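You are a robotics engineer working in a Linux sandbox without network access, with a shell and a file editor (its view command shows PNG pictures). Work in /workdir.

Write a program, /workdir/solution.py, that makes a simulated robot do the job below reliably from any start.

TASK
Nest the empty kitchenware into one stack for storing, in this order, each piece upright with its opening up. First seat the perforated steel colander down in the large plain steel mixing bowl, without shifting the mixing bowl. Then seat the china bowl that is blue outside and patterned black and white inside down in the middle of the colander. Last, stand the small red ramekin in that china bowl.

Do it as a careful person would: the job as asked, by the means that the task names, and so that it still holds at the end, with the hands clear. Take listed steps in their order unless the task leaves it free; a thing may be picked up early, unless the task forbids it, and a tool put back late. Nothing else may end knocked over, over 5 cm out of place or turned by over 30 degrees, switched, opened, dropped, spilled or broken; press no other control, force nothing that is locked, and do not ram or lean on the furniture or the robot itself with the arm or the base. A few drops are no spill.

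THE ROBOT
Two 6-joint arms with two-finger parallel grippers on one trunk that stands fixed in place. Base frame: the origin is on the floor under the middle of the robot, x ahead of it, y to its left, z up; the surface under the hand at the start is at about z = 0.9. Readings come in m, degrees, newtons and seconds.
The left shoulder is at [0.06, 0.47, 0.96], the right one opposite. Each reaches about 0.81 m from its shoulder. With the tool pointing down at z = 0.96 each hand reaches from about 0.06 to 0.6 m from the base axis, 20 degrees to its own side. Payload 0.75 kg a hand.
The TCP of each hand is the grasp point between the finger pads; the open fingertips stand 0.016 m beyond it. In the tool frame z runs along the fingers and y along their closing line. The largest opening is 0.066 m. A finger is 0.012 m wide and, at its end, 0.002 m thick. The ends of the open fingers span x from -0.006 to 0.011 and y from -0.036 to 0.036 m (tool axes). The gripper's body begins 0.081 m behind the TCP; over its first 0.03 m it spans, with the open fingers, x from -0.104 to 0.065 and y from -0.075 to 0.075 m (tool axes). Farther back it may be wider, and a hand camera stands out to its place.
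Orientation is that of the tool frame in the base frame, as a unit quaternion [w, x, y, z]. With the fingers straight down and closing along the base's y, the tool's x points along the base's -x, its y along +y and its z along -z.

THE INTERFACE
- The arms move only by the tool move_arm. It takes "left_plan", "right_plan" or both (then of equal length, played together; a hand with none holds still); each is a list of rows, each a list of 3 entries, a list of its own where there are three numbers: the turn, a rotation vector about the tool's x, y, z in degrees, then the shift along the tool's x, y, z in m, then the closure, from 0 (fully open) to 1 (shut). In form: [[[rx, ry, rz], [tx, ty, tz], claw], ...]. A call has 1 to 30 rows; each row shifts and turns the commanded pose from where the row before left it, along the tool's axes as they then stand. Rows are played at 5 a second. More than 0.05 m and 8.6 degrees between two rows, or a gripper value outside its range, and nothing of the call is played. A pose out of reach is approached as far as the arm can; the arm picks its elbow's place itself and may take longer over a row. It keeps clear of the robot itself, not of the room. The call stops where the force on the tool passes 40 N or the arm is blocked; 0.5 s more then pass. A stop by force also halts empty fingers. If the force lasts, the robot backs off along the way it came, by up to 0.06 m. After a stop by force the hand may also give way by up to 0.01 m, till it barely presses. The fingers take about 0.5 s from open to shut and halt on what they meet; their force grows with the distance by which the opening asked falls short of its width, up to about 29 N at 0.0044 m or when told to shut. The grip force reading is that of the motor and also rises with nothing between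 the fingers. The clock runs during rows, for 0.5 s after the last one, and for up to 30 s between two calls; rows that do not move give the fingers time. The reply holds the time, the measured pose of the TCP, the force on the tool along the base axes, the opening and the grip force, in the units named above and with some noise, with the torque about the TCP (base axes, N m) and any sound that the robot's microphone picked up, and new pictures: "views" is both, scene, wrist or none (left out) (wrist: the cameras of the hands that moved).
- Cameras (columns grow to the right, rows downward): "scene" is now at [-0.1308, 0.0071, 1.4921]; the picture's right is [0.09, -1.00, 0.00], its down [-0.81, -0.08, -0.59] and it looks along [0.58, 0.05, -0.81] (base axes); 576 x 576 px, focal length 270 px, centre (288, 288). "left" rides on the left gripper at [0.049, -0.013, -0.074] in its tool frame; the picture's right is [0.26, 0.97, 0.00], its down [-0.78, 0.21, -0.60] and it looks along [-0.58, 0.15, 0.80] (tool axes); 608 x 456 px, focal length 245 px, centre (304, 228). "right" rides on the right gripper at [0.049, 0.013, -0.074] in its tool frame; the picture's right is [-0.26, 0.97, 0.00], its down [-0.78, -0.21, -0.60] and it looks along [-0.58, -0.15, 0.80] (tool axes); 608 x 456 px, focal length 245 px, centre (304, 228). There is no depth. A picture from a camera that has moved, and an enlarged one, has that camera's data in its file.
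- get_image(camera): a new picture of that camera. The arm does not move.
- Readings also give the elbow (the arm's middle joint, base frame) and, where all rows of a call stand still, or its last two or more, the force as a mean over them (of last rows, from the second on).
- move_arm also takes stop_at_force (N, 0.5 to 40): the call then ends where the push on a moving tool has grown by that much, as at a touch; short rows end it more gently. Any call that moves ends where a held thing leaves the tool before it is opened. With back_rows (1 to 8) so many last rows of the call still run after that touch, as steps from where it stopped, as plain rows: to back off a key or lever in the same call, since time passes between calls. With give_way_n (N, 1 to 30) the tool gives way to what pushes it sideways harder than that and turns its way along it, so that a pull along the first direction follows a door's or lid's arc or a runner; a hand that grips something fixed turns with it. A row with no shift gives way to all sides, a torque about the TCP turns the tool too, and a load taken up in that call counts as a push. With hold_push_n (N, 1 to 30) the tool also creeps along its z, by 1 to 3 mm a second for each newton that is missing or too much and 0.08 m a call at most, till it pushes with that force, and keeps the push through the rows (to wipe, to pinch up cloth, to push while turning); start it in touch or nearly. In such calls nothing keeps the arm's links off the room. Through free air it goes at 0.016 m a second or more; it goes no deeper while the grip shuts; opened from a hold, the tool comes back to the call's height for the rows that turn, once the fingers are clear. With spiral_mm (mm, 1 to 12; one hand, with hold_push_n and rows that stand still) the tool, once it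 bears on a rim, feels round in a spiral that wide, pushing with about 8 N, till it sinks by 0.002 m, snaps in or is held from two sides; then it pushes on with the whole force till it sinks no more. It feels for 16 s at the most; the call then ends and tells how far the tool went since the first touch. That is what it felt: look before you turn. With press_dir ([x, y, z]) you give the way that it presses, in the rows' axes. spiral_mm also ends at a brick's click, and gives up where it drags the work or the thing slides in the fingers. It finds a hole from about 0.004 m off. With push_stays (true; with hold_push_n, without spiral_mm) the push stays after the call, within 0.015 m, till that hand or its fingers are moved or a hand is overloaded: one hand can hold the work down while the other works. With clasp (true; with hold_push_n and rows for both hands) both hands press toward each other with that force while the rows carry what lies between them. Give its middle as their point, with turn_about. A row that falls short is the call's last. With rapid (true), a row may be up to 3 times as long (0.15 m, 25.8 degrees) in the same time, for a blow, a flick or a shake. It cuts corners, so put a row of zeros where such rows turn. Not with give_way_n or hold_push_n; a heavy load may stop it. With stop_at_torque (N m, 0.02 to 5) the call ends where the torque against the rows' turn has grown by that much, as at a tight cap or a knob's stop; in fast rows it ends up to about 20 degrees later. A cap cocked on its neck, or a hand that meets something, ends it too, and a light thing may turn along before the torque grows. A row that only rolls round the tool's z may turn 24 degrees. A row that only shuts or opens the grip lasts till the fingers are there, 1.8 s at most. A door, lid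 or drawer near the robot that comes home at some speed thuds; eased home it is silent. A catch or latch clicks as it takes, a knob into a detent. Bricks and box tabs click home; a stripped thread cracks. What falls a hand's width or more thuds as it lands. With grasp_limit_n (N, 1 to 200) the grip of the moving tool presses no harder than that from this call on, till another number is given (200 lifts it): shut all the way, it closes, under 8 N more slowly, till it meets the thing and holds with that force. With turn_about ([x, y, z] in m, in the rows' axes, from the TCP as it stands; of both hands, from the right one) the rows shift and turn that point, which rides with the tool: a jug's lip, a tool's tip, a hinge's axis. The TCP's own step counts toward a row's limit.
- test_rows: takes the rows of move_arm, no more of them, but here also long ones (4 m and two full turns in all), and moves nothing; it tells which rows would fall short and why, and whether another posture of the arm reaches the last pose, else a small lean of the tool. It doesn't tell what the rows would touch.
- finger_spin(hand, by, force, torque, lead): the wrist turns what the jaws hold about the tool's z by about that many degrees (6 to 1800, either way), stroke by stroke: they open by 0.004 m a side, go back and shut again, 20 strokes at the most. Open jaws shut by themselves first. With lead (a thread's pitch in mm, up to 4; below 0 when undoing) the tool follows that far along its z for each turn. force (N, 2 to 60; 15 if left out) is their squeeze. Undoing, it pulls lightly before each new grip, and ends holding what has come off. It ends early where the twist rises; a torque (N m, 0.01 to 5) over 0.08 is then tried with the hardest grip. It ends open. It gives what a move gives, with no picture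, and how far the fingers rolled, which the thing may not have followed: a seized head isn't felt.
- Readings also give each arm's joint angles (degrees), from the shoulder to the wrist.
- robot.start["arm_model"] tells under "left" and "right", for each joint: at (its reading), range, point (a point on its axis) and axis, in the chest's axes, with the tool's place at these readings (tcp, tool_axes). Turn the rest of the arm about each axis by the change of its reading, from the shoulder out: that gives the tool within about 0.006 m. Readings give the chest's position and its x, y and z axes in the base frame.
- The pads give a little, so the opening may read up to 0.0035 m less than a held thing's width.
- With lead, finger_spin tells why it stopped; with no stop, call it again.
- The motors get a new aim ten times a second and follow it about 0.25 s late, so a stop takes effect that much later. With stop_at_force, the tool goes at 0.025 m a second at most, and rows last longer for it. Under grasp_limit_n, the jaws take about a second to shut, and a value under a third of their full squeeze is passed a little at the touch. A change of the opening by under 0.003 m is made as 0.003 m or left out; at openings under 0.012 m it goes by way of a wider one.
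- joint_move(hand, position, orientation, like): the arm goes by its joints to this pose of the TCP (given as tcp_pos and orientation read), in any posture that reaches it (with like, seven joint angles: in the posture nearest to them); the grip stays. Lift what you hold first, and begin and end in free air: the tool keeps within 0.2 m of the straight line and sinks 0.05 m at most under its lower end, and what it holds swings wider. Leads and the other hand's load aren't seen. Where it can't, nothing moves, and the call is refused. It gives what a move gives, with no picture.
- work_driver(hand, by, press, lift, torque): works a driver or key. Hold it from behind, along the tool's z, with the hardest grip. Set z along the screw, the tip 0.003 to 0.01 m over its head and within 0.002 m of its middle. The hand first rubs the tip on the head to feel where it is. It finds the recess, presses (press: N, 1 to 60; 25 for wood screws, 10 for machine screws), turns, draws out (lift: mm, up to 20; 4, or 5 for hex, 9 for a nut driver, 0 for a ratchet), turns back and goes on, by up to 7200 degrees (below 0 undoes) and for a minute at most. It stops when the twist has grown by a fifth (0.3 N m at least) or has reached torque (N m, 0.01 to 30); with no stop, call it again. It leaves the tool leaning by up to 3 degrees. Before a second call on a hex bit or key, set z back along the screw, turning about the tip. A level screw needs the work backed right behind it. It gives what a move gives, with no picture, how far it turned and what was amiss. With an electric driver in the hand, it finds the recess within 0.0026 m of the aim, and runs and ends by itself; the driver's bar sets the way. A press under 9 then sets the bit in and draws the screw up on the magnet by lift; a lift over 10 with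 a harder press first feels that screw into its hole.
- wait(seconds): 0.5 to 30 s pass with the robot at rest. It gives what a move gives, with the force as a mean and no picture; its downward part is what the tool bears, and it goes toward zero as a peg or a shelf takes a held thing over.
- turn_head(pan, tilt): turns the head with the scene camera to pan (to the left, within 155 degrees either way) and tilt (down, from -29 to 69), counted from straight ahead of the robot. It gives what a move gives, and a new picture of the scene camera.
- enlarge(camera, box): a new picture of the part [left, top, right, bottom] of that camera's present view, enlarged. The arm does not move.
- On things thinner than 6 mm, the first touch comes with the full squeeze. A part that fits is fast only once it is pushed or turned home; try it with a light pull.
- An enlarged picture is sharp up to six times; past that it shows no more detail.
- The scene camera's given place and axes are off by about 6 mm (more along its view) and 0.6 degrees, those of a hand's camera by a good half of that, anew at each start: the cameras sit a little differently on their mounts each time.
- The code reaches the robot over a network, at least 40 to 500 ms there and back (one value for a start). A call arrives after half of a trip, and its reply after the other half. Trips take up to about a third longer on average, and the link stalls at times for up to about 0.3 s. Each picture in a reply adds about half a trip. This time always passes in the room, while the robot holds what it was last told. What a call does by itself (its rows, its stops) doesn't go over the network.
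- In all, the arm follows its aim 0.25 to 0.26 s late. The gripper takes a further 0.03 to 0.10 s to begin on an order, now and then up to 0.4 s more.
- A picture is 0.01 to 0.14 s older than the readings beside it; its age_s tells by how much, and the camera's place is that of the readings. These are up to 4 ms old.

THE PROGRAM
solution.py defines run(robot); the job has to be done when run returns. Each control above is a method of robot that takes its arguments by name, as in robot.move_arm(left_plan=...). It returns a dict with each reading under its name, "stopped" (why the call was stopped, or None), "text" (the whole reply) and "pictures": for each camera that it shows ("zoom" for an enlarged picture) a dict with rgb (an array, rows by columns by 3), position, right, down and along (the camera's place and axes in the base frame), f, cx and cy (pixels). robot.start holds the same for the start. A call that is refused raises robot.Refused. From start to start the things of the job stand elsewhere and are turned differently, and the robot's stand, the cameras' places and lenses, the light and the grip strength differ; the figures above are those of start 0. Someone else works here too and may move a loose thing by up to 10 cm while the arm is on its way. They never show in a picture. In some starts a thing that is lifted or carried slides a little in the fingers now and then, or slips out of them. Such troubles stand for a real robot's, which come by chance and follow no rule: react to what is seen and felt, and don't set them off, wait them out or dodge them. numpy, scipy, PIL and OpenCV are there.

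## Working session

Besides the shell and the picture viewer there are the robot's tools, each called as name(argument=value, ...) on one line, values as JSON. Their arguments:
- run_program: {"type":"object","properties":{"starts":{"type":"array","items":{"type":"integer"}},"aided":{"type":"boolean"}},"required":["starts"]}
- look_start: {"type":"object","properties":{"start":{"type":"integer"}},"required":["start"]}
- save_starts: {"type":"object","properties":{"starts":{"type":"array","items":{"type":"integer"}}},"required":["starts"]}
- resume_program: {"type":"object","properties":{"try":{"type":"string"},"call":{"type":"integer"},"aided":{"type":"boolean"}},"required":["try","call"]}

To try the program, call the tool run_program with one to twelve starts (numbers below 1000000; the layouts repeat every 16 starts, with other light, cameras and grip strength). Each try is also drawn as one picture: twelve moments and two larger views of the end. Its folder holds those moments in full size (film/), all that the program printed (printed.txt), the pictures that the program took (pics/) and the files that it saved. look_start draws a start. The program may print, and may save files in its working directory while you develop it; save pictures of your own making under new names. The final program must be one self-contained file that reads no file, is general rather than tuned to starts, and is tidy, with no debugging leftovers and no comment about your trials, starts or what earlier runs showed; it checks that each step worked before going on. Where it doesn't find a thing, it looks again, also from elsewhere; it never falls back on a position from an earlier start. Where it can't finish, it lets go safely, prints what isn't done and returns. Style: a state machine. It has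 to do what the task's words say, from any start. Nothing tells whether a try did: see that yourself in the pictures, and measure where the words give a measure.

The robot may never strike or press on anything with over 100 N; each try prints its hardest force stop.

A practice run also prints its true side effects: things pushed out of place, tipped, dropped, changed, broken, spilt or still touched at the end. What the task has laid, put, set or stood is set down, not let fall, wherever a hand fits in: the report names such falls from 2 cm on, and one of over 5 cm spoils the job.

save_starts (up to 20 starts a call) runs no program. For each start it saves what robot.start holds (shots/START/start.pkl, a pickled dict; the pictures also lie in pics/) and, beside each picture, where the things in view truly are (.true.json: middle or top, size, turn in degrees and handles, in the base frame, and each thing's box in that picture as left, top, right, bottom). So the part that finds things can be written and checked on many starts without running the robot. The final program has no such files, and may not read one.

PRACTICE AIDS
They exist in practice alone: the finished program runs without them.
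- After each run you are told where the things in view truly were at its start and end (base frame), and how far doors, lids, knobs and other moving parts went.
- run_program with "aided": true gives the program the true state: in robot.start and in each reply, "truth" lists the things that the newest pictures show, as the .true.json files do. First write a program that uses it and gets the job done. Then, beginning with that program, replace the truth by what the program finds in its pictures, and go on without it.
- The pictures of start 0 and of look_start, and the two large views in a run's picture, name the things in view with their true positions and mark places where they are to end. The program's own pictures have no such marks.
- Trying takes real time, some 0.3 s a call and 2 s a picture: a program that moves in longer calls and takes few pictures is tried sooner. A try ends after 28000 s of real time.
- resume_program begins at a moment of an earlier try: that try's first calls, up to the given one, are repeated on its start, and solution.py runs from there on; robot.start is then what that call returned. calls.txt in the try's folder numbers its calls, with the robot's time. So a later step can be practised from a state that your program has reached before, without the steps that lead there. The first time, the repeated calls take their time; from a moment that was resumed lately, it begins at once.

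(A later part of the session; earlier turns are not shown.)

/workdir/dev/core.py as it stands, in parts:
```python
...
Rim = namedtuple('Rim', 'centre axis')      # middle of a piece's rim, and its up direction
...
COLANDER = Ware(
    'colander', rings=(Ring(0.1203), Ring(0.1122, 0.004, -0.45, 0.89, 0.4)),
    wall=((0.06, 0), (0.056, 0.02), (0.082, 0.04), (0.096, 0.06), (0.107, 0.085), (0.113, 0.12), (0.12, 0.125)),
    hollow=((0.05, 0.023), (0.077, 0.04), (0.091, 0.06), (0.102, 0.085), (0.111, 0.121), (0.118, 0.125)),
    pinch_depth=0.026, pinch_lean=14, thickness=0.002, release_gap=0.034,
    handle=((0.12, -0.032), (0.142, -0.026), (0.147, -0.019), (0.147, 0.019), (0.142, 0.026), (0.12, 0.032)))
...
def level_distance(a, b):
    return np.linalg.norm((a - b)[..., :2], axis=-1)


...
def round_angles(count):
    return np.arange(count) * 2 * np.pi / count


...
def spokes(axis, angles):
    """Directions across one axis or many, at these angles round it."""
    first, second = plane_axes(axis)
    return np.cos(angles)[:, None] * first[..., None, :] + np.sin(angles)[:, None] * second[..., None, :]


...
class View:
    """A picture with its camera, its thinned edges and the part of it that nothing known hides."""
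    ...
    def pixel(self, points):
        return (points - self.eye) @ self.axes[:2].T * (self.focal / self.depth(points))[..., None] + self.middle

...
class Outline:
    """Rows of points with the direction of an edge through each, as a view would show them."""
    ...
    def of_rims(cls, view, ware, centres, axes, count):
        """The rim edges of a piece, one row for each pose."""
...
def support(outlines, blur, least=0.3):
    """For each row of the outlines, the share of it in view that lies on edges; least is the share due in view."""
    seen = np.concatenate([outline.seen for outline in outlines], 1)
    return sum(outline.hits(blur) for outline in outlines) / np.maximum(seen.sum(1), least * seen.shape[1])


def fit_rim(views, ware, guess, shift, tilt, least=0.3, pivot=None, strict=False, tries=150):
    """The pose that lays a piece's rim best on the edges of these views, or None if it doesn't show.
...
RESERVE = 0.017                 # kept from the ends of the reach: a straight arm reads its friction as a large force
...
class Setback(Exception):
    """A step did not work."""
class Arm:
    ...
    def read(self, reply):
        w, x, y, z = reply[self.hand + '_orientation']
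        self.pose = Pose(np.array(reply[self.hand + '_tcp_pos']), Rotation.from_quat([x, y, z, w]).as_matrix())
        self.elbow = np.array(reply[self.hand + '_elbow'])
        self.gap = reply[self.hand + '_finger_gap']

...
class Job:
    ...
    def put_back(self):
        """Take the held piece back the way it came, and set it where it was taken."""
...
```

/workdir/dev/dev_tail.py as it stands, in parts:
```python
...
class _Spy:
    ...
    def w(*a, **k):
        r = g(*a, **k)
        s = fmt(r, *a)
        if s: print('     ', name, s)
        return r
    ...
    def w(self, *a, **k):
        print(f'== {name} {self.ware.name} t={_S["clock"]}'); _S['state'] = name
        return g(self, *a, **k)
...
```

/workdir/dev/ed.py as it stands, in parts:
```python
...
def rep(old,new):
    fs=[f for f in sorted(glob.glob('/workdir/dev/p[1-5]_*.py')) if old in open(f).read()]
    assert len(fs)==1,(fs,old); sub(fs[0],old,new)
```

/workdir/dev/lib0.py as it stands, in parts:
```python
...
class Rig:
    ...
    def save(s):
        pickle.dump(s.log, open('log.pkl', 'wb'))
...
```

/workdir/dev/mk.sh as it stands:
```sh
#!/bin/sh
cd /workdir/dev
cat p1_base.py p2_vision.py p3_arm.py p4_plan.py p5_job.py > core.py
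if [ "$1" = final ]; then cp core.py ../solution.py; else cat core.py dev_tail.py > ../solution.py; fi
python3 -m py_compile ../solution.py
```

```bash
cd /workdir; cat dev/ed.py dev/mkr.sh dev/exp_replay.py dev/dev_tail.py; cat dev/exp_slip.py; ls runs/039_start308/pics | sed -n 1,200p | grep -E "^0?(7[4-9]|10[89]|11[01])"
```

```text
import glob
def sub(fn, old, new):
    s=open(fn).read(); assert s.count(old)==1,(fn,s.count(old),old); open(fn,'w').write(s.replace(old,new))
def rep(old,new):
    fs=[f for f in sorted(glob.glob('/workdir/dev/p[1-5]_*.py')) if old in open(f).read()]
    assert len(fs)==1,(fs,old); sub(fs[0],old,new)
#!/bin/sh
cd /workdir/dev
cat p1_base.py p2_vision.py p3_arm.py p4_plan.py p5_job.py > core.py
(cat core.py dev_tail.py; echo "_WINDOW=(0.145,0.195); _EARLY=0; _GIVEUP=4; _CANDS=['$1']"; cat exp_rim.py; [ -n "$1" ] && cat exp_replay.py exp_auto.py) > ../solution.py
python3 -m py_compile ../solution.py

# ---- replay the logged replies up to call _N of the try _TRY, then go on with the robot
import glob as _glob
from PIL import Image as _Image
class _Replay:
    def __init__(s, robot):
        s._r = robot; s.Refused = robot.Refused; s.k = 0
        d = '/workdir/runs/' + _TRY
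        s.log = _pk.load(open(d + '/log.pkl', 'rb'))['log']
        s.files = sorted(f for f in _glob.glob(d + '/pics/*.png') if '/000_' not in f)
        s.start = dict(s.log[0], pictures={})
    def __getattr__(s, name):
        def f(**kw):
            s.k += 1
            if s.k > _N: return getattr(s._r, name)(**kw)
            d = dict(s.log[s.k]); assert d['call'] == name, (s.k, name, d['call'])
            d['pictures'] = {c: dict(p, rgb=np.asarray(_Image.open(s.files.pop(0)).convert('RGB'))) for c, p in d['cams'].items()}
            return d
        return f
_run0 = run
def run(robot):
    _run0(_Replay(robot))


# ======== development wrapper (not part of the final program) ========
import pickle as _pk, time as _time, traceback as _tb, sys as _sys
np.set_printoptions(precision=1, suppress=True, linewidth=200)
_NAMES = {'mixing bowl': 'steel mixing bowl', 'colander': 'colander', 'china bowl': 'serving bowl', 'ramekin': 'ramekin'}
_S = dict(truth={}, log=[], fits=[], clock=0, n=0, job=None, pic=None, score=0, mix=None)

_START0 = {'arm_model': {'left': {'at': [-0.12, -19.28, 0.0, 90.73, 0.08, 108.84, -0.17], 'range': [[-175.0, 175.0], [-104.0, 70.0], [0.0, 0.0], [2.0, 178.0], [-175.0, 175.0], [-105.0, 126.0], [-175.0, 175.0]], 'point': [[0.06, 0.47, -0.048], [0.06, 0.47, 0.0], [0.06, 0.47, 0.0], [0.0172, 0.4699, 0.3028], [0.2068, 0.4703, 0.3664], [0.3016, 0.4705, 0.3982], [0.3011, 0.4704, 0.2935]], 'axis': [[0.0, 0.0, -1.0], [-0.0021, 1.0, 0.0], [0.0, 0.0, 0.0], [-0.0021, 1.0, 0.0], [-0.9481, -0.002, -0.318], [-0.0017, 1.0, -0.0013], [0.0052, 0.0013, 1.0]], 'slides': [False, False, False, False, False, False, False], 'tcp': [0.3006, 0.4703, 0.1985], 'tool_axes': [[-1.0, 0.0005, 0.0044], [0.0005, 1.0, -0.0013], [-0.0044, -0.0013, -1.0]]}, 'right': {'at': [0.03,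 -19.27, 0.0, 90.76, -0.12, 108.89, 0.08], 'range': [[-175.0, 175.0], [-104.0, 70.0], [0.0, 0.0], [2.0, 178.0], [-175.0, 175.0], [-105.0, 126.0], [-175.0, 175.0]], 'point': [[0.06, -0.47, -0.0481], [0.06, -0.47, 0.0], [0.06, -0.47, 0.0], [0.0172, -0.47, 0.3028], [0.2069, -0.4699, 0.3663], [0.3017, -0.4699, 0.3981], [0.301, -0.4701, 0.2933]], 'axis': [[0.0, 0.0, 1.0], [-0.0006, 1.0, 0.0], [0.0, 0.0, 0.0], [-0.0006, 1.0, 0.0], [0.9483, 0.0006, 0.3174], [0.0001, 1.0, -0.002], [-0.0066, -0.002, -1.0]], 'slides': [False, False, False, False, False, False, False], 'tcp': [0.3004, -0.4702, 0.1983], 'tool_axes': [[-1.0, 0.0022, 0.0058], [0.0022, 1.0, -0.002], [-0.0058, -0.002, -1.0]]}}}

class _Spy:
    def __init__(s, robot):
        s._r = robot; s.start = robot.start; s.Refused = robot.Refused
        s._note('start', {}, robot.start)
    def _note(s, name, kw, r):
        if r.get('pictures'):
            _S['pic'] = _S['n']
            _S['truth'].update({t['name']: dict(t, n=_S['n']) for t in r.get('truth') or []})
        _S['clock'] = r.get('clock', _S['clock'])
        d = {k: v for k, v in r.items() if k != 'pictures'}
        d.update(call=name, kw=kw, n=_S['n'], cams={c: {k: v for k, v in p.items() if k != 'rgb'} for c, p in (r.get('pictures') or {}).items()})
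        _S['log'].append(d)
    def __getattr__(s, name):
        def f(**kw):
            r = getattr(s._r, name)(**kw)
            _S['n'] += 1
            s._note(name, kw, r)
            if name == 'move_arm':
                h = 'left' if 'left_plan' in kw else 'right'
                arm = [a for a in _S['job'].arms if a.hand == h][0]
                snd = [l for l in r['text'].split('\n') if 'sound' in l.lower() or 'thud' in l.lower()]
                print(f"   #{_S['n']} {h[0]} t={r['clock']} p={np.array(r[h+'_tcp_pos'])*1000} lag={(np.array(r[h+'_tcp_pos'])-arm.aim.p)*1000} F={np.linalg.norm(r[h+'_force']):.0f} gap={r[h+'_finger_gap']*1000:.1f} over={arm.overreach(arm.aim)*1000:.0f}", r['stopped'] or '', *snd)
            return r
        return f

def _true(ware):
    return _S['truth'].get(_NAMES[ware.name])

_view = Camera.view
def _v(self, picture):
    v = _view(self, picture); v.n = _S['pic']; v.cam = self.name
    return v
Camera.view = _v
_judged = judged
def judged(ware, rim, score, strict):
    _S['score'] = score; _S['rim'] = rim
    return _judged(ware, rim, score, strict)
_fit_rim = fit_rim
def fit_rim(views, ware, guess, shift, tilt, **kw):
    f = _fit_rim(views, ware, guess, shift, tilt, **kw)
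    t = _true(ware); rim = _S['rim']
    mid = rim.centre - ware.height / 2 * rim.axis
    err = f"err={(mid - t['centre']) * 1000} true={np.array(t['centre'])*1000} tilt {t['tilt']}{'' if t['n'] >= views[0].n else ' OLD'}" if t else f'at {mid*1000}'
    print(f"   #{views[0].n} fit {ware.name[:3]} {''.join(v.cam[0] for v in views)} s={_S['score']:.2f}{'' if f else ' FAIL'} move={(rim.centre - guess.centre) * 1000} axis={np.degrees(rim.axis[:2])} {err}")
    _S['fits'].append(dict(n=views[0].n, ware=ware.name, guess=tuple(guess), shift=shift, tilt=tilt, kw=kw, rim=tuple(rim), ok=bool(f), support=_S['score'], truth=t, state=_S.get('state'),
        views=[dict(n=v.n, cam=v.cam, eye=v.eye, axes=v.axes, free=np.packbits(v.free > .5)) for v in views]))
    return f

def _wrap(name, fmt):
    g = globals()[name]
    def w(*a, **k):
        r = g(*a, **k)
        s = fmt(r, *a)
        if s: print('     ', name, s)
        return r
    globals()[name] = w
def _g(g): return f"[r {g.p[0]*1000:.0f} d {-(g.p+TIP*g.R[:,2])[2]*1000:.0f} {np.degrees(np.arcsin(-g.R[:2,2])).round()}]"
_wrap('find_handles', lambda r, *a: f'{np.degrees(r[0]):.0f} {r[1]:.2f}')
_wrap('looks_like_steel', lambda r, *a: '' if r else 'NO')
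_wrap('speckle', lambda r, *a: f'{r:.3f}')
_wrap('colour_match', lambda r, *a: f'{r[0]:.2f}' if len(r) == 1 else '')
_wrap('plan_pinch', lambda r, *a: f'{r.arm.hand} {np.degrees(bearing(r.outward)):.0f} {_g(r.astride)} gap {r.gap} cost {r.cost*1000:.1f}' if r else '')
def _seat(r, arm, ware, body, grip, rg, stack, side=None):
    if grip is rg: return
    seat = foot_of(ware, seat_in(stack[-1], ware)); goal = foot_of(ware, rim_of(r.frame))
    now = foot_of(ware, rim_of(chained(arm.pose, inverse(rg))))
    return f'side {np.degrees(wrapped(r.side - bearing(arm.shoulder - seat))):.0f} tip {np.degrees(np.arcsin(r.frame.R[2,0])):.0f} foot {(goal - seat)*1000} now {(now - goal)*1000} grip {_g(grip)} read {_g(rg)}'
_wrap('plan_seating', _seat)

def _state(name):
    g = getattr(Job, name)
    def w(self, *a, **k):
        print(f'== {name} {self.ware.name} t={_S["clock"]}'); _S['state'] = name
        return g(self, *a, **k)
    setattr(Job, name, w)
for _n in 'survey locate locate_stack set_aside sight_stack approach close_in grasp lift carry lower straighten release inspect give_up recover put_back finish'.split():
    if hasattr(Job, _n): _state(_n)

def _preset(job, spy):
    job.head.face(*HEAD_POSES[0])
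    def tr(w): return Rim(np.array(_true(w)['centre']) + w.height / 2 * UP, UP)
    seen = fit_rim([job.head.zoom(rim_points(COLANDER, tr(COLANDER)), 0.03)], COLANDER, tr(COLANDER), 0.01, 2.0)
    job.stack = [Standing(MIXING_BOWL, Rim(np.r_[seen.centre[:2], 1.025], UP)), Standing(COLANDER, seen)]
    job.ware, job.rim, job.setbacks = CHINA_BOWL, tr(CHINA_BOWL), 1
    job.survey = job.next_piece

def run(robot):
    spy = _Spy(robot)
    out = _sys.stdout
    with open('dev.txt', 'w') as fh:
        _sys.stdout = fh
        try:
            if 'arm_model' not in spy.start:
                print('RESUME', list(spy.start))
                spy.start = dict(_START0, **spy.start)
            _S['job'] = Job(spy)
            if spy.start['clock'] > 1: _preset(_S['job'], spy)
            _S['job'].run()
            for w in ORDER:
                t = _true(w)
                if t: print(' END', w.name, t['centre'], 'tilt', t['tilt'], t['foot_top_z'])
        except Exception:
            print(_tb.format_exc()); print(_tb.format_exc()[-600:], file=out)
        finally:
            _sys.stdout = out
            _pk.dump(dict(log=_S['log'], fits=_S['fits']), open('log.pkl', 'wb'))
    print(''.join(l for l in open('dev.txt') if l[0] not in ' =')[-900:])

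_rng = np.random.default_rng()
_play = Arm.play
def _p(self, poses):
    job = _S['job']
    if job.ware is _WARE and self is job.arm and _S.get('state') in ('lift', 'carry') and not _S.get('lost'):
        if 'when' not in _S: _S['when'] = ('lift', _rng.uniform(.75, .95)) if _rng.random() < _PLIFT else ('carry', _rng.uniform(.1, .8))
        if _S['when'][0] == _S['state']:
            _S['lost'] = True; k = int(_S['when'][1] * len(poses)); h = self.hand + '_plan'
            _play(self, poses[:k])
            rest = (poses[k:] + poses[-1:] * 8)[:12]
            r = self.robot.move_arm(**{h: [self.row(p) for p in rest]}, grasp_limit_n=1); self.read(r); self.aim = self.pose
            if self.gap > EMPTY_GAP: self.set_gap(0.03); self.set_gap(0.0)
            self.read(self.robot.move_arm(**{h: [self.row(self.aim)] * 5}, grasp_limit_n=200))
            self.robot.get_image(camera='scene')
            print('LOST', _S['when'][0], round(_S['when'][1], 2), 'tcp', (self.pose.p * 1000).round(), *[(w.name[:3], _true(w)['centre'], _true(w)['tilt']) for w in (MIXING_BOWL, _WARE)])
            raise Setback('lost on purpose')
    _play(self, poses)
Arm.play = _p
_np = Job.next_piece
def _n2(self):
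    if len(self.stack) > ORDER.index(_WARE) or self.setbacks > _GIVEUP: return None
    return _np(self)
Job.next_piece = _n2
076_scene.json
076_scene.png
108_zoom.json
108_zoom.png
109_scene.json
109_scene.png
110_zoom.json
110_zoom.png
111_zoom.json
111_zoom.png
```

```bash
cd /workdir/dev; mkdir -p old8; cp p?_*.py old8/; python3 - <<'E'
from ed import rep
rep("""        if not rim or np.linalg.norm(rim.centre - self.rim.centre) > 0.035:
            raise Setback('it is not where it was')""",
"""        if not rim or np.linalg.norm((rim.centre - self.rim.centre) * [1, 1, 0.5]) > 0.035 + 0.01 * self.setbacks:
            raise Setback('it is not where it was')""")
rep("""        self.reserve = RESERVE          # grows when a move near the end of the reach is stopped
""","""        self.reserve = RESERVE          # grows when a move near the end of the reach is stopped
        self.stops = 0                  # how many of the last moves were stopped, one after the other
""")
rep("""            self.read(reply)
            if reply['stopped'] or 'out of reach' in reply['text']:
""","""            self.read(reply)
            self.stops = self.stops + 1 if reply['stopped'] else 0
            if reply['stopped'] or 'out of reach' in reply['text']:
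""")
rep("""            if self.arm.holding:
                self.put_back()
""","""            if self.arm.holding and self.arm.stops < 3:
                self.put_back()
""")
E
cat t54.py | head -60; ls ../runs/039_start308/pics | head -80 | tr '\n' ' '
```

```text
from t52 import *
import json, os, re
seen=set(); R=[]
for d in sorted(glob.glob('/workdir/runs/0*_start*'),reverse=True):
    m=re.match(r'.*/(\d+)_start(\d+)',d); st=int(m[2])
    if st in seen: continue
    zs=sorted(glob.glob(d+'/pics/00[1-9]_zoom.png'))
    if len(zs)<3: continue
    seen.add(st)
    for z in zs:
        j=json.load(open(z[:-4]+'.json'))
        j={**j, 'position':j.get('position')}
        try: v=View(dict(j,rgb=np.asarray(Image.open(z).convert('RGB'))))
        except Exception as e: print(j.keys()); raise
        ray=np.r_[(np.array(v.free.shape[::-1])/2-v.middle)/v.focal,1]@v.axes
        g=Rim(v.at_height(v.eye+ray,1.025),UP)
        best=None
        for w in(COLANDER,MIXING_BOWL):
            f=fit_rim([v],w,g,.02,2.,strict=True,tries=60)
            if f and abs(f.centre[2]-1.025)<.022: best=f; break
        if not best: continue
        a,b=(np.percentile(spots(v,best,h),75) for h in(.0009,.003))
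        R.append((st,os.path.basename(z),a,b,find_handles(v,COLANDER,best)[1],np.median(v.rgb)))
print(len(seen),'starts',len(R))
col=[r for r in R if r[4]>.46]; mix=[r for r in R if r[4]<=.46]
f=lambda r:(r[0],r[1][:3],*[round(float(x),3) for x in r[2:]])
print('col lowest',*[f(r) for r in sorted(col,key=lambda r:r[2]-r[3])[:6]],sep='\n')
print('mix highest',*[f(r) for r in sorted(mix,key=lambda r:-r[2])[:8]],sep='\n')
000_left.json 000_left.png 000_right.json 000_right.png 000_scene.json 000_scene.png 001_scene.json 001_scene.png 002_zoom.json 002_zoom.png 003_zoom.json 003_zoom.png 004_scene.json 004_scene.png 005_zoom.json 005_zoom.png 006_scene.json 006_scene.png 007_zoom.json 007_zoom.png 009_right.json 009_right.png 010_zoom.json 010_zoom.png 013_left.json 013_left.png 019_scene.json 019_scene.png 020_zoom.json 020_zoom.png 021_scene.json 021_scene.png 022_zoom.json 022_zoom.png 023_scene.json 023_scene.png 024_zoom.json 024_zoom.png 026_right.json 026_right.png 027_zoom.json 027_zoom.png 030_left.json 030_left.png 036_scene.json 036_scene.png 037_zoom.json 037_zoom.png 038_scene.json 038_scene.png 039_zoom.json 039_zoom.png 040_scene.json 040_scene.png 041_zoom.json 041_zoom.png 043_right.json 043_right.png 044_zoom.json 044_zoom.png 047_left.json 047_left.png 053_scene.json 053_scene.png 054_zoom.json 054_zoom.png 055_scene.json 055_scene.png 056_zoom.json 056_zoom.png 057_scene.json 057_scene.png 058_zoom.json 058_zoom.png 060_right.json 060_right.png 061_zoom.json 061_zoom.png 064_left.json 064_left.png 
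```

```bash
cd /workdir/dev; ./mk.sh; cat > t61.py <<'E'
import pickle,glob,time
from core import *
from PIL import Image
np.set_printoptions(precision=1,suppress=True)
def load(d):
    L=pickle.load(open(d+'/log.pkl','rb')); files=sorted(f for f in glob.glob(d+'/pics/*.png') if '/000_' not in f)
    pics={}
    for e in L['log'][1:]:
        for c,p in e['cams'].items(): pics[e['n']]=(p,files.pop(0))
    return L,pics
def mkview(pics,v):
    p,f=pics[v['n']]; w=View(dict(p,rgb=np.asarray(Image.open(f).convert('RGB'))))
    w.eye,w.axes=v['eye'],v['axes']; w.free=np.unpackbits(v['free'])[:w.free.size].reshape(w.free.shape).astype(np.float32); return w
import core
_j=core.judged; S={}
def j(w,r,s,st): S['s']=s; S['r']=r; return _j(w,r,s,st)
core.judged=j
if __name__=='__main__':
  for d in sorted(glob.glob('../runs/039_*')):
    L,pics=load(d)
    for f in L['fits']:
        if f['tilt']==6.0 and f['kw'].get('tries')==300:
            t=f['truth']; g=Rim(*f['guess'])
            if level_distance(g.centre,np.array(t['centre']))>.09: continue
            vs=[mkview(pics,v) for v in f['views']]
            out=[]
            for sh,ti,tr in((.016,6,300),(.022,6,500),(.025,8,600),((.028,.02,.014),7,600)):
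                t0=time.time(); core.fit_rim(vs,COLANDER,g,sh,ti,strict=True,tries=tr); r=S['r']
                out.append(f"{S['s']:.2f} {(r.centre-g.centre)*1000} {time.time()-t0:.1f}s")
            print(d[-12:],f['n'],t['tilt'],*out,sep=' | ')
E
python3 t61.py
```

```text
/039_start13 | 34 | 11 | 0.48 [ 19.  -16.3  -5.9] 0.2s | 0.48 [ 19.5 -16.1  -6.2] 0.2s | 0.48 [ 19.3 -16.2  -6.1] 0.3s | 0.48 [ 19.4 -16.2  -6.2] 0.3s
/039_start15 | 32 | 6 | 0.53 [ 4.3  3.1 -5.4] 0.2s | 0.54 [ 9.8  4.6 -9.7] 0.2s | 0.54 [ 6.6  3.6 -7.3] 0.3s | 0.53 [ 5.7  3.5 -6.5] 0.2s
039_start304 | 31 | 7 | 0.52 [ 0.9 -1.9 -7.5] 0.2s | 0.52 [ 1.3 -1.6 -7.9] 0.2s | 0.52 [ 1.8 -1.4 -8.2] 0.2s | 0.52 [ 1.3 -1.7 -7.8] 0.2s
039_start307 | 32 | 9 | 0.58 [12.8 -9.9 -6.5] 0.2s | 0.58 [13.3 -9.8 -6.9] 0.2s | 0.58 [13.3 -9.8 -6.9] 0.3s | 0.58 [13.  -9.9 -6.7] 0.2s
039_start308 | 76 | 7 | 0.40 [ 2.   2.1 10.3] 0.2s | 0.48 [ 27.3  17.8 -12.3] 0.2s | 0.41 [-6.3 -4.3 22.2] 0.3s | 0.46 [ 47.8  31.1 -24.8] 0.2s
039_start308 | 109 | 7 | 0.40 [16.   7.2  5.6] 0.2s | 0.41 [-2.3 -4.6 22.5] 0.2s | 0.41 [-1.9 -4.4 22.4] 0.2s | 0.40 [ 6.5  1.9 10.4] 0.2s
039_start310 | 34 | 0 | 0.76 [ 35.4   7.  -43.4] 0.2s | 0.76 [ 35.5   7.  -43.6] 0.2s | 0.76 [ 35.6   7.  -43.6] 0.2s | 0.77 [ 35.3   7.  -43.3] 0.2s
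```

```bash
cd /workdir/dev; cat > t62.py <<'E'
from t61 import *
L,pics=load('../runs/039_start308')
ims=[]
good=[f for f in L['fits'] if f['n']==90][0]
for f in L['fits']:
    if f['n'] in (76,90,109):
        v=mkview(pics,f['views'][0]); im=np.clip(v.rgb*1.5,0,255).astype(np.uint8).copy()
        for rim,c in((Rim(*f['guess']),(255,0,0)),(Rim(*f['rim']),(0,255,0)),(Rim(*good['rim']),(0,200,255))):
            for p in v.pixel(rim.centre+.1203*spokes(rim.axis,round_angles(60))): cv2.circle(im,tuple(int(x) for x in p),1,c,-1)
        ims.append(im); print(f['n'],np.array(f['guess'][0])*1000,np.array(f['rim'][0])*1000, support([Outline.of_rims(v,COLANDER,good['rim'][0][None],good['rim'][1][None],180)],1.2))
Image.fromarray(np.hstack(ims)).save('/tmp/o.png')
E
python3 t62.py
```

```text
76 [ 369.   166.1 1065. ] [ 371.   168.2 1075.3] [0.2]
90 [ 440.  205. 1025.] [ 410.5  189.1 1044.9] [0.6]
109 [ 364.   166.1 1065. ] [ 380.   173.3 1070.6] [0.2]
```

View /tmp/o.png

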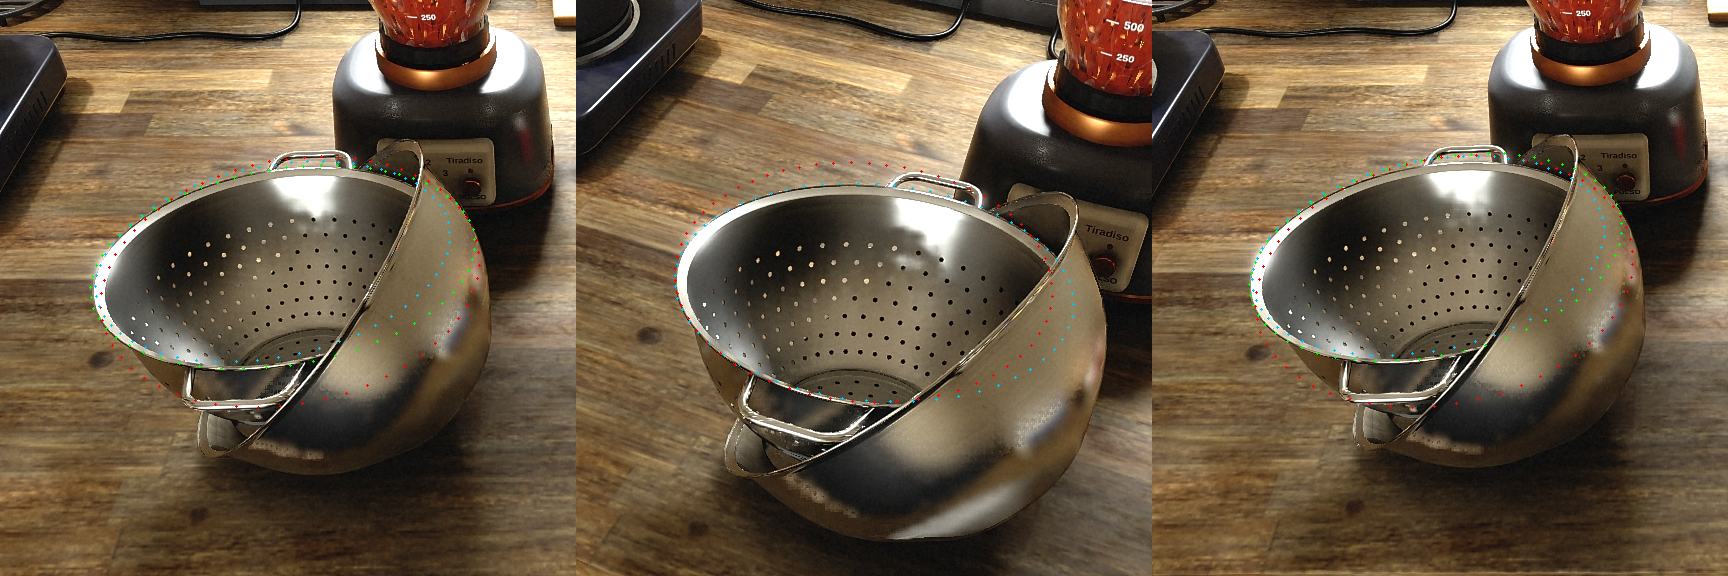

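```bash
cd /workdir/dev; ./mkr.sh ''; tail -3 ../solution.py
```

```text
    if len(self.stack) > 1 or self.setbacks > _GIVEUP: return None
    return _np(self)
Job.next_piece = _n2
```

run_program(starts=[308,12,309,311], aided=true)

```text
start 308: the program ran to its end; ended at 75 s after 52 calls; force stops 0; side effects: none; picture: runs/040_start308/film.png
truly, at the start (base frame, m): colander middle [0.424, 0.349, 0.962], turned 7.0 degrees; steel mixing bowl middle [0.37, 0.062, 0.962], turned 178.0 degrees; serving bowl middle [0.34, -0.226, 0.937], turned 39.0 degrees; ramekin middle [0.579, -0.126, 0.923], turned 40.0 degrees; pork rind middle [0.581, -0.376, 0.957], turned -104.0 degrees; pork rind middle [0.6, -0.429, 0.95], turned -49.0 degrees; pork rind middle [0.581, -0.385, 0.939], turned -68.0 degrees; hot plate knob middle [0.57, 0.587, 0.942], turned to -90.0 degrees (shut -90.0, open 90.0); pork rind middle [0.587, -0.417, 0.931], turned -36.0 degrees; pork rind middle [0.614, -0.408, 0.941], turned -25.0 degrees; pork rind middle [0.621, -0.393, 0.958], turned 22.0 degrees; pork rind middle [0.604, -0.341, 0.945], turned -147.0 degrees; pork rind middle [0.619, -0.38, 0.941], turned 174.0 degrees; pork rind middle [0.634, -0.428, 0.949], turned -23.0 degrees; large glass bowl middle [0.615, -0.375, 0.938], turned -90.0 degrees; pork rind middle [0.608, -0.317, 0.948], turned -142.0 degrees
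truly, at the end (base frame, m): colander middle [0.36, 0.071, 0.974], turned 23.0 degrees; steel mixing bowl middle [0.36, 0.071, 0.962], turned 178.0 degrees; serving bowl middle [0.34, -0.226, 0.937], turned 39.0 degrees; ramekin middle [0.579, -0.126, 0.923], turned 40.0 degrees; pork rind middle [0.581, -0.376, 0.957], turned -104.0 degrees; hot plate knob middle [0.57, 0.587, 0.942], turned to -90.0 degrees (shut -90.0, open 90.0); pork rind middle [0.6, -0.429, 0.95], turned -49.0 degrees; pork rind middle [0.581, -0.385, 0.939], turned -68.0 degrees; pork rind middle [0.587, -0.417, 0.931], turned -36.0 degrees; pork rind middle [0.614, -0.408, 0.941], turned -25.0 degrees; pork rind middle [0.621, -0.393, 0.958], turned 22.0 degrees; pork rind middle [0.619, -0.38, 0.941], turned 174.0 degrees; pork rind middle [0.634, -0.428, 0.949], turned -23.0 degrees; large glass bowl middle [0.615, -0.375, 0.938], turned -90.0 degrees; pork rind middle [0.608, -0.317, 0.948], turned -142.0 degrees; corn tortilla middle [0.596, -0.601, 0.906], its own corners [[0.543, -0.548, 0.906], [0.543, -0.654, 0.906], [0.649, -0.654, 0.906], [0.649, -0.548, 0.906]], 100% lying open
truly, parts that move: hot plate knob turns from -90 (shut) to 90 (open) degrees: -90 at the start, -90 to -90 on the way, -90 at the end; left table drawer slides from 0 (shut) to 340 (open) mm: 0 at the start, 0 to 0 on the way, 0 at the end; blender speed dial turns from -60 (shut) to 60 (open) degrees: -60 at the start, -60 to -60 on the way, -60 at the end; middle table drawer slides from 0 (shut) to 340 (open) mm: 0 at the start, 0 to 0 on the way, 0 at the end; blender pulse button slides from 0 (shut) to 3 (open) mm: -0 at the start, -0 to -0 on the way, -0 at the end
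colander: it is not in the fingers
LOST 0.148 began 0.175 stopped 0.002 bowl was [375.   61.5] ('mix', [0.36, 0.071, 0.962], 0) ('col', [0.36, 0.071, 0.974], 3)
colander: lost on purpose
Not done: nesting the china bowl, the ramekin.

start 12: the program ran to its end; ended at 126 s after 69 calls; force stops 0; side effects: none; picture: runs/040_start12/film.png
truly, at the start (base frame, m): colander middle [0.46, 0.28, 0.962], turned -90.0 degrees; steel mixing bowl middle [0.45, 0.0, 0.962], turned -90.0 degrees; serving bowl middle [0.448, -0.295, 0.937], turned -179.0 degrees; ramekin middle [0.696, -0.283, 0.923], turned 78.0 degrees; hot plate knob middle [0.62, 0.487, 0.942], turned to -90.0 degrees (shut -90.0, open 90.0); tea towel middle [0.415, 0.811, 0.903], its own corners [[0.315, 0.684, 0.901], [0.321, 0.684, 0.903], [0.32, 0.692, 0.904], [0.317, 0.695, 0.907]], 26% lying open
truly, at the end (base frame, m): colander middle [0.45, -0.006, 0.974], turned 74.0 degrees; steel mixing bowl middle [0.45, -0.006, 0.962], turned -88.0 degrees; serving bowl middle [0.448, -0.295, 0.937], turned -179.0 degrees; ramekin middle [0.696, -0.283, 0.923], turned 78.0 degrees; hot plate knob middle [0.62, 0.487, 0.942], turned to -90.0 degrees (shut -90.0, open 90.0); tea towel middle [0.415, 0.811, 0.903], its own corners [[0.315, 0.684, 0.901], [0.321, 0.684, 0.903], [0.32, 0.692, 0.904], [0.317, 0.695, 0.907]], 26% lying open
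truly, parts that move: hot plate knob turns from -90 (shut) to 90 (open) degrees: -90 at the start, -90 to -90 on the way, -90 at the end; left table drawer slides from 0 (shut) to 340 (open) mm: 0 at the start, 0 to 0 on the way, 0 at the end; blender speed dial turns from -60 (shut) to 60 (open) degrees: -60 at the start, -60 to -60 on the way, -60 at the end; blender pulse button slides from 0 (shut) to 3 (open) mm: -0 at the start, -0 to -0 on the way, -0 at the end; middle table drawer slides from 0 (shut) to 340 (open) mm: 0 at the start, 0 to 0 on the way, 0 at the end
LOST 0.193 began 0.209 stopped 0.145 bowl was [454.7  -3.3] ('mix', [0.45, -0.004, 0.962], 0) ('col', [0.459, 0.315, 0.972], 10)
colander: lost on purpose
Not done: nesting the china bowl, the ramekin.

start 309: the program ran to its end; ended at 137 s after 94 calls; force stops 0; side effects: mixing bowl was pushed out of place; picture: runs/040_start309/film.png
truly, at the start (base frame, m): colander middle [0.41, 0.28, 0.962], turned -90.0 degrees; steel mixing bowl middle [0.4, 0.0, 0.962], turned -90.0 degrees; serving bowl middle [0.326, -0.28, 0.937], turned -119.0 degrees; ramekin middle [0.603, -0.296, 0.923], turned 146.0 degrees; pork rind middle [0.555, -0.475, 0.946], turned -72.0 degrees; pork rind middle [0.581, -0.476, 0.957], turned -104.0 degrees; hot plate knob middle [0.57, 0.487, 0.942], turned to -90.0 degrees (shut -90.0, open 90.0); pork rind middle [0.581, -0.485, 0.939], turned -68.0 degrees; pork rind middle [0.586, -0.43, 0.934], turned -150.0 degrees; pork rind middle [0.587, -0.517, 0.931], turned -36.0 degrees; pork rind middle [0.6, -0.529, 0.95], turned -49.0 degrees; pork rind middle [0.604, -0.441, 0.945], turned -147.0 degrees; pork rind middle [0.608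, -0.417, 0.948], turned -142.0 degrees; pork rind middle [0.604, -0.464, 0.933], turned -166.0 degrees; pork rind middle [0.621, -0.493, 0.958], turned 22.0 degrees; pork rind middle [0.614, -0.508, 0.941], turned -25.0 degrees
truly, at the end (base frame, m): colander middle [0.386, -0.093, 0.974], turned -99.0 degrees; steel mixing bowl middle [0.385, -0.093, 0.962], turned -119.0 degrees; serving bowl middle [0.324, -0.289, 0.937], turned -119.0 degrees; ramekin middle [0.603, -0.296, 0.923], turned 146.0 degrees; hot plate knob middle [0.57, 0.487, 0.942], turned to -90.0 degrees (shut -90.0, open 90.0); tea towel middle [0.365, 0.811, 0.903], its own corners [[0.265, 0.684, 0.901], [0.271, 0.684, 0.903], [0.27, 0.692, 0.904], [0.267, 0.695, 0.907]], 26% lying open; left table drawer middle [0.449, 0.59, 0.765], slid to 0.0 (shut 0.0, open 0.34); saucepan middle [0.664, 0.598, 1.032], turned 142.0 degrees
truly, parts that move: hot plate knob turns from -90 (shut) to 90 (open) degrees: -90 at the start, -90 to -90 on the way, -90 at the end; left table drawer slides from 0 (shut) to 340 (open) mm: 0 at the start, 0 to 0 on the way, 0 at the end; blender speed dial turns from -60 (shut) to 60 (open) degrees: -60 at the start, -60 to -60 on the way, -60 at the end; blender pulse button slides from 0 (shut) to 3 (open) mm: -0 at the start, -0 to -0 on the way, -0 at the end; middle table drawer slides from 0 (shut) to 340 (open) mm: 0 at the start, 0 to 0 on the way, 0 at the end
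LOST 0.186 began 0.197 stopped 0.012 bowl was [394.6  -5.9] ('mix', [0.377, -0.087, 0.963], 1) ('col', [0.416, 0.155, 0.965], 3)
colander: lost on purpose
The stack is not where it was.
colander: a move ended early: stopped in row 10 (left hand): the held thing left the tool; the commanded pose is now the measured one
Not done: nesting the china bowl, the ramekin.

start 311: the program ran to its end; ended at 101 s after 79 calls; force stops 0; side effects: mixing bowl was pushed out of place; picture: runs/040_start311/film.png
truly, at the start (base frame, m): colander middle [0.46, 0.23, 0.962], turned -90.0 degrees; steel mixing bowl middle [0.398, -0.125, 0.962], turned -174.0 degrees; serving bowl middle [0.365, -0.418, 0.937], turned -7.0 degrees; ramekin middle [0.634, -0.264, 0.923], turned 123.0 degrees; hot plate knob middle [0.62, 0.437, 0.942], turned to -90.0 degrees (shut -90.0, open 90.0); tea towel middle [0.415, 0.761, 0.903], its own corners [[0.315, 0.634, 0.901], [0.321, 0.634, 0.903], [0.32, 0.642, 0.904], [0.317, 0.645, 0.907]], 26% lying open; left table drawer middle [0.499, 0.54, 0.765], slid to 0.0 (shut 0.0, open 0.34)
truly, at the end (base frame, m): colander middle [0.397, -0.217, 0.974], turned -60.0 degrees; steel mixing bowl middle [0.396, -0.218, 0.962], turned 174.0 degrees; serving bowl middle [0.364, -0.421, 0.937], turned -7.0 degrees; ramekin middle [0.634, -0.264, 0.923], turned 123.0 degrees; pork rind middle [0.605, -0.525, 0.946], turned -73.0 degrees; pork rind middle [0.631, -0.526, 0.957], turned -104.0 degrees; pork rind middle [0.631, -0.535, 0.939], turned -68.0 degrees; pork rind middle [0.654, -0.492, 0.945], turned -147.0 degrees; pork rind middle [0.658, -0.467, 0.948], turned -142.0 degrees; pork rind middle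 [0.637, -0.567, 0.931], turned -36.0 degrees; pork rind middle [0.65, -0.579, 0.95], turned -49.0 degrees; pork rind middle [0.654, -0.515, 0.933], turned -166.0 degrees; pork rind middle [0.671, -0.543, 0.958], turned 22.0 degrees; pork rind middle [0.663, -0.558, 0.941], turned -25.0 degrees; large glass bowl middle [0.665, -0.525, 0.938], turned -90.0 degrees; pork rind middle [0.669, -0.53, 0.941], turned 174.0 degrees
truly, parts that move: hot plate knob turns from -90 (shut) to 90 (open) degrees: -90 at the start, -90 to -90 on the way, -90 at the end; left table drawer slides from 0 (shut) to 340 (open) mm: 0 at the start, 0 to 0 on the way, 0 at the end; blender speed dial turns from -60 (shut) to 60 (open) degrees: -60 at the start, -60 to -60 on the way, -60 at the end; blender pulse button slides from 0 (shut) to 3 (open) mm: -0 at the start, -0 to -0 on the way, -0 at the end; middle table drawer slides from 0 (shut) to 340 (open) mm: 0 at the start, 0 to 0 on the way, 0 at the end
LOST 0.186 began 0.207 stopped 0.025 bowl was [ 391.7 -114.7] ('mix', [0.396, -0.218, 0.962], 0) ('col', [0.409, 0.03, 0.962], 0)
colander: lost on purpose
The stack is not where it was.
Not done: nesting the china bowl, the ramekin.
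```

```bash
cd /workdir/dev; cat slips.py | head -40; cat summ.py | head -40; cd ../runs; for d in $(ls -d 0[12]*_start*); do f=$d/dev.txt; [ -f $f ] || f=$d/printed.txt; if ! grep -q "LOST" $f; then grep -H -E "^colander: (.*left the tool|it is not in the fingers|it hangs|it has slid)|mixing bowl has shifted|stack is not" $f | cut -c1-150; fi; done
```

```text
import sys,glob,re
for a in sys.argv[1:]:
  for d in sorted(glob.glob(f'/workdir/runs/{int(a):03d}_start*'),key=lambda s:int(s.split('start')[1])):
    T=open(d+'/dev.txt').read().split('\n')
    for i,l in enumerate(T):
        if l[:1] not in ' =' and ('left the tool' in l or 'not in the fingers' in l):
            b=[x for x in T[:i] if ' fit ' in x and x.split()[2]==l[:3]][-1]; p=[x for x in T[:i] if 'plan_pinch '+('left' if l[:3]=='col' else 'right') in x][-1]
            mv=[x for x in T[:i] if re.match(r'   #\d+ [lr] t=',x)]; st=[x for x in T[:i] if x.startswith('==')][-1]
            n=[x for x in T[i:] if ' fit ' in x and x.split()[2]==l[:3]]
            print(d.split('/')[-1],st[3:],'|',b.split('true=')[1],'->',n[0].split('true=')[1] if n else '','| pinch',p.split()[2],'|',re.search(r'p=\[.*?\]',mv[-1]).group(0), re.search(r'row \d+',l).group(0) if 'row' in l else '')
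"""summ.py RUN...: one line for each aided try"""
import sys, glob, pickle, re, numpy as np
N=['steel mixing bowl','colander','serving bowl','ramekin']
for a in sys.argv[1:]:
    for d in sorted(glob.glob(f'/workdir/runs/{int(a):03d}_start*'),key=lambda s:int(s.split('start')[1])):
        st=int(d.split('start')[1])
        try: L=pickle.load(open(d+'/log.pkl','rb'))['log']
        except Exception as e: print(st,'no log'); continue
        T={}; hist=[]; F=0; drops=[]; rel=None; shifts=[]; m0=None
        for x in L:
            if x['cams']:
                for t in x.get('truth') or []: T[t['name']]=t
            if m0 is None and N[0] in T: m0=np.array(T[N[0]]['centre'])
            if x['call']=='move_arm':
                h='left' if 'left_plan' in x['kw'] else 'right'; F=max(F,np.linalg.norm(x[h+'_force']))
            hist.append({k:(np.array(v['centre']),v['tilt']) for k,v in T.items() if k in N})
        txt=open(d+'/dev.txt').read().split('\n'); n=0; out=[]; pend=None
        for l in txt:
            m=re.match(r'   #(\d+)',l)
            if m:
                n=int(m.group(1))
                if pend and pend[2] and 'fit' in l:
                    k=pend[0]; a_,b_=hist[pend[1]][k],hist[n][k]
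                    out.append(f"{k[:3]} drop {(a_[0][2]-b_[0][2])*1000:.0f} t{a_[1]}>{b_[1]} m{np.linalg.norm((hist[n][N[0]][0]-m0)[:2])*1000:.0f}"); pend=None
            if l.startswith('== release'):
                pend=[{'col':N[1],'chi':N[2],'ram':N[3]}[l.split()[2][:3]],n,False]
            if l.startswith('== inspect') and pend: pend[2]=True
        e=hist[-1]
        off=' '.join(f"{np.linalg.norm((e[N[k]][0]-e[N[k-1]][0])[:2])*1000:.0f}/{e[N[k]][0][2]*1000:.0f}/{e[N[k]][1]}" for k in(1,2,3))
        clock=[x['clock'] for x in L if 'clock' in x][-1]
        print(f"{st}({st%16}) t={clock:.0f} F={F:.0f} | {' | '.join(out)} || {off}")
        for l in txt:
            if l and l[0] not in ' =' and l!='All pieces are nested.': print('      ',l[:200])
011_start39/dev.txt:colander: it is not in the fingers
012_start106/dev.txt:colander: it is not in the fingers
012_start39/dev.txt:colander: it is not in the fingers
015_start100/dev.txt:colander: it is not in the fingers
015_start102/dev.txt:colander: a move ended early: stopped in row 14 (left hand): the held thing left the tool; the commanded pose is now the measured
022_start200/dev.txt:colander: a move ended early: stopped in row 13 (left hand): the held thing left the tool; the commanded pose is now the measured
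025_start217/dev.txt:colander: a move ended early: stopped in row 6 (left hand): the held thing left the tool; the commanded pose is now the measured 
025_start222/dev.txt:colander: a move ended early: stopped in row 10 (left hand): the held thing left the tool; the commanded pose is now the measured
027_start1013/printed.txt:colander: a move ended early: stopped in row 13 (left hand): the held thing left the tool; the commanded pose is now the mea
027_start1013/printed.txt:The stack is not where it was.
027_start1018/printed.txt:colander: a move ended early: stopped in row 12 (left hand): the held thing left the tool; the commanded pose is now the mea
027_start1020/printed.txt:colander: a move ended early: stopped in row 13 (left hand): the held thing left the tool; the commanded pose is now the mea
027_start1022/printed.txt:colander: a move ended early: stopped in row 11 (left hand): the held thing left the tool; the commanded pose is now the mea
027_start1023/printed.txt:colander: a move ended early: stopped in row 9 (left hand): the held thing left the tool; the commanded pose is now the meas
029_start1/dev.txt:colander: a move ended early: stopped in row 13 (left hand): the held thing left the tool; the commanded pose is now the measured o
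029_start1/dev.txt:colander: a move ended early: stopped in row 14 (left hand): the held thing left the tool; the commanded pose is now the measured o
```

```bash
cd /workdir/dev; cat p1_base.py p2_vision.py p3_arm.py p4_plan.py p5_job.py > core.py; (cat core.py dev_tail.py; echo "_WARE=CHINA_BOWL; _PLIFT=.3; _GIVEUP=4"; cat exp_slip.py) > ../solution.py; python3 -m py_compile ../solution.py; awk 'length>120{print FILENAME": "FNR}' p?_*.py; python3 -m pyflakes core.py 2>&1 | head
```

```text
python3.13: No module named pyflakes
```

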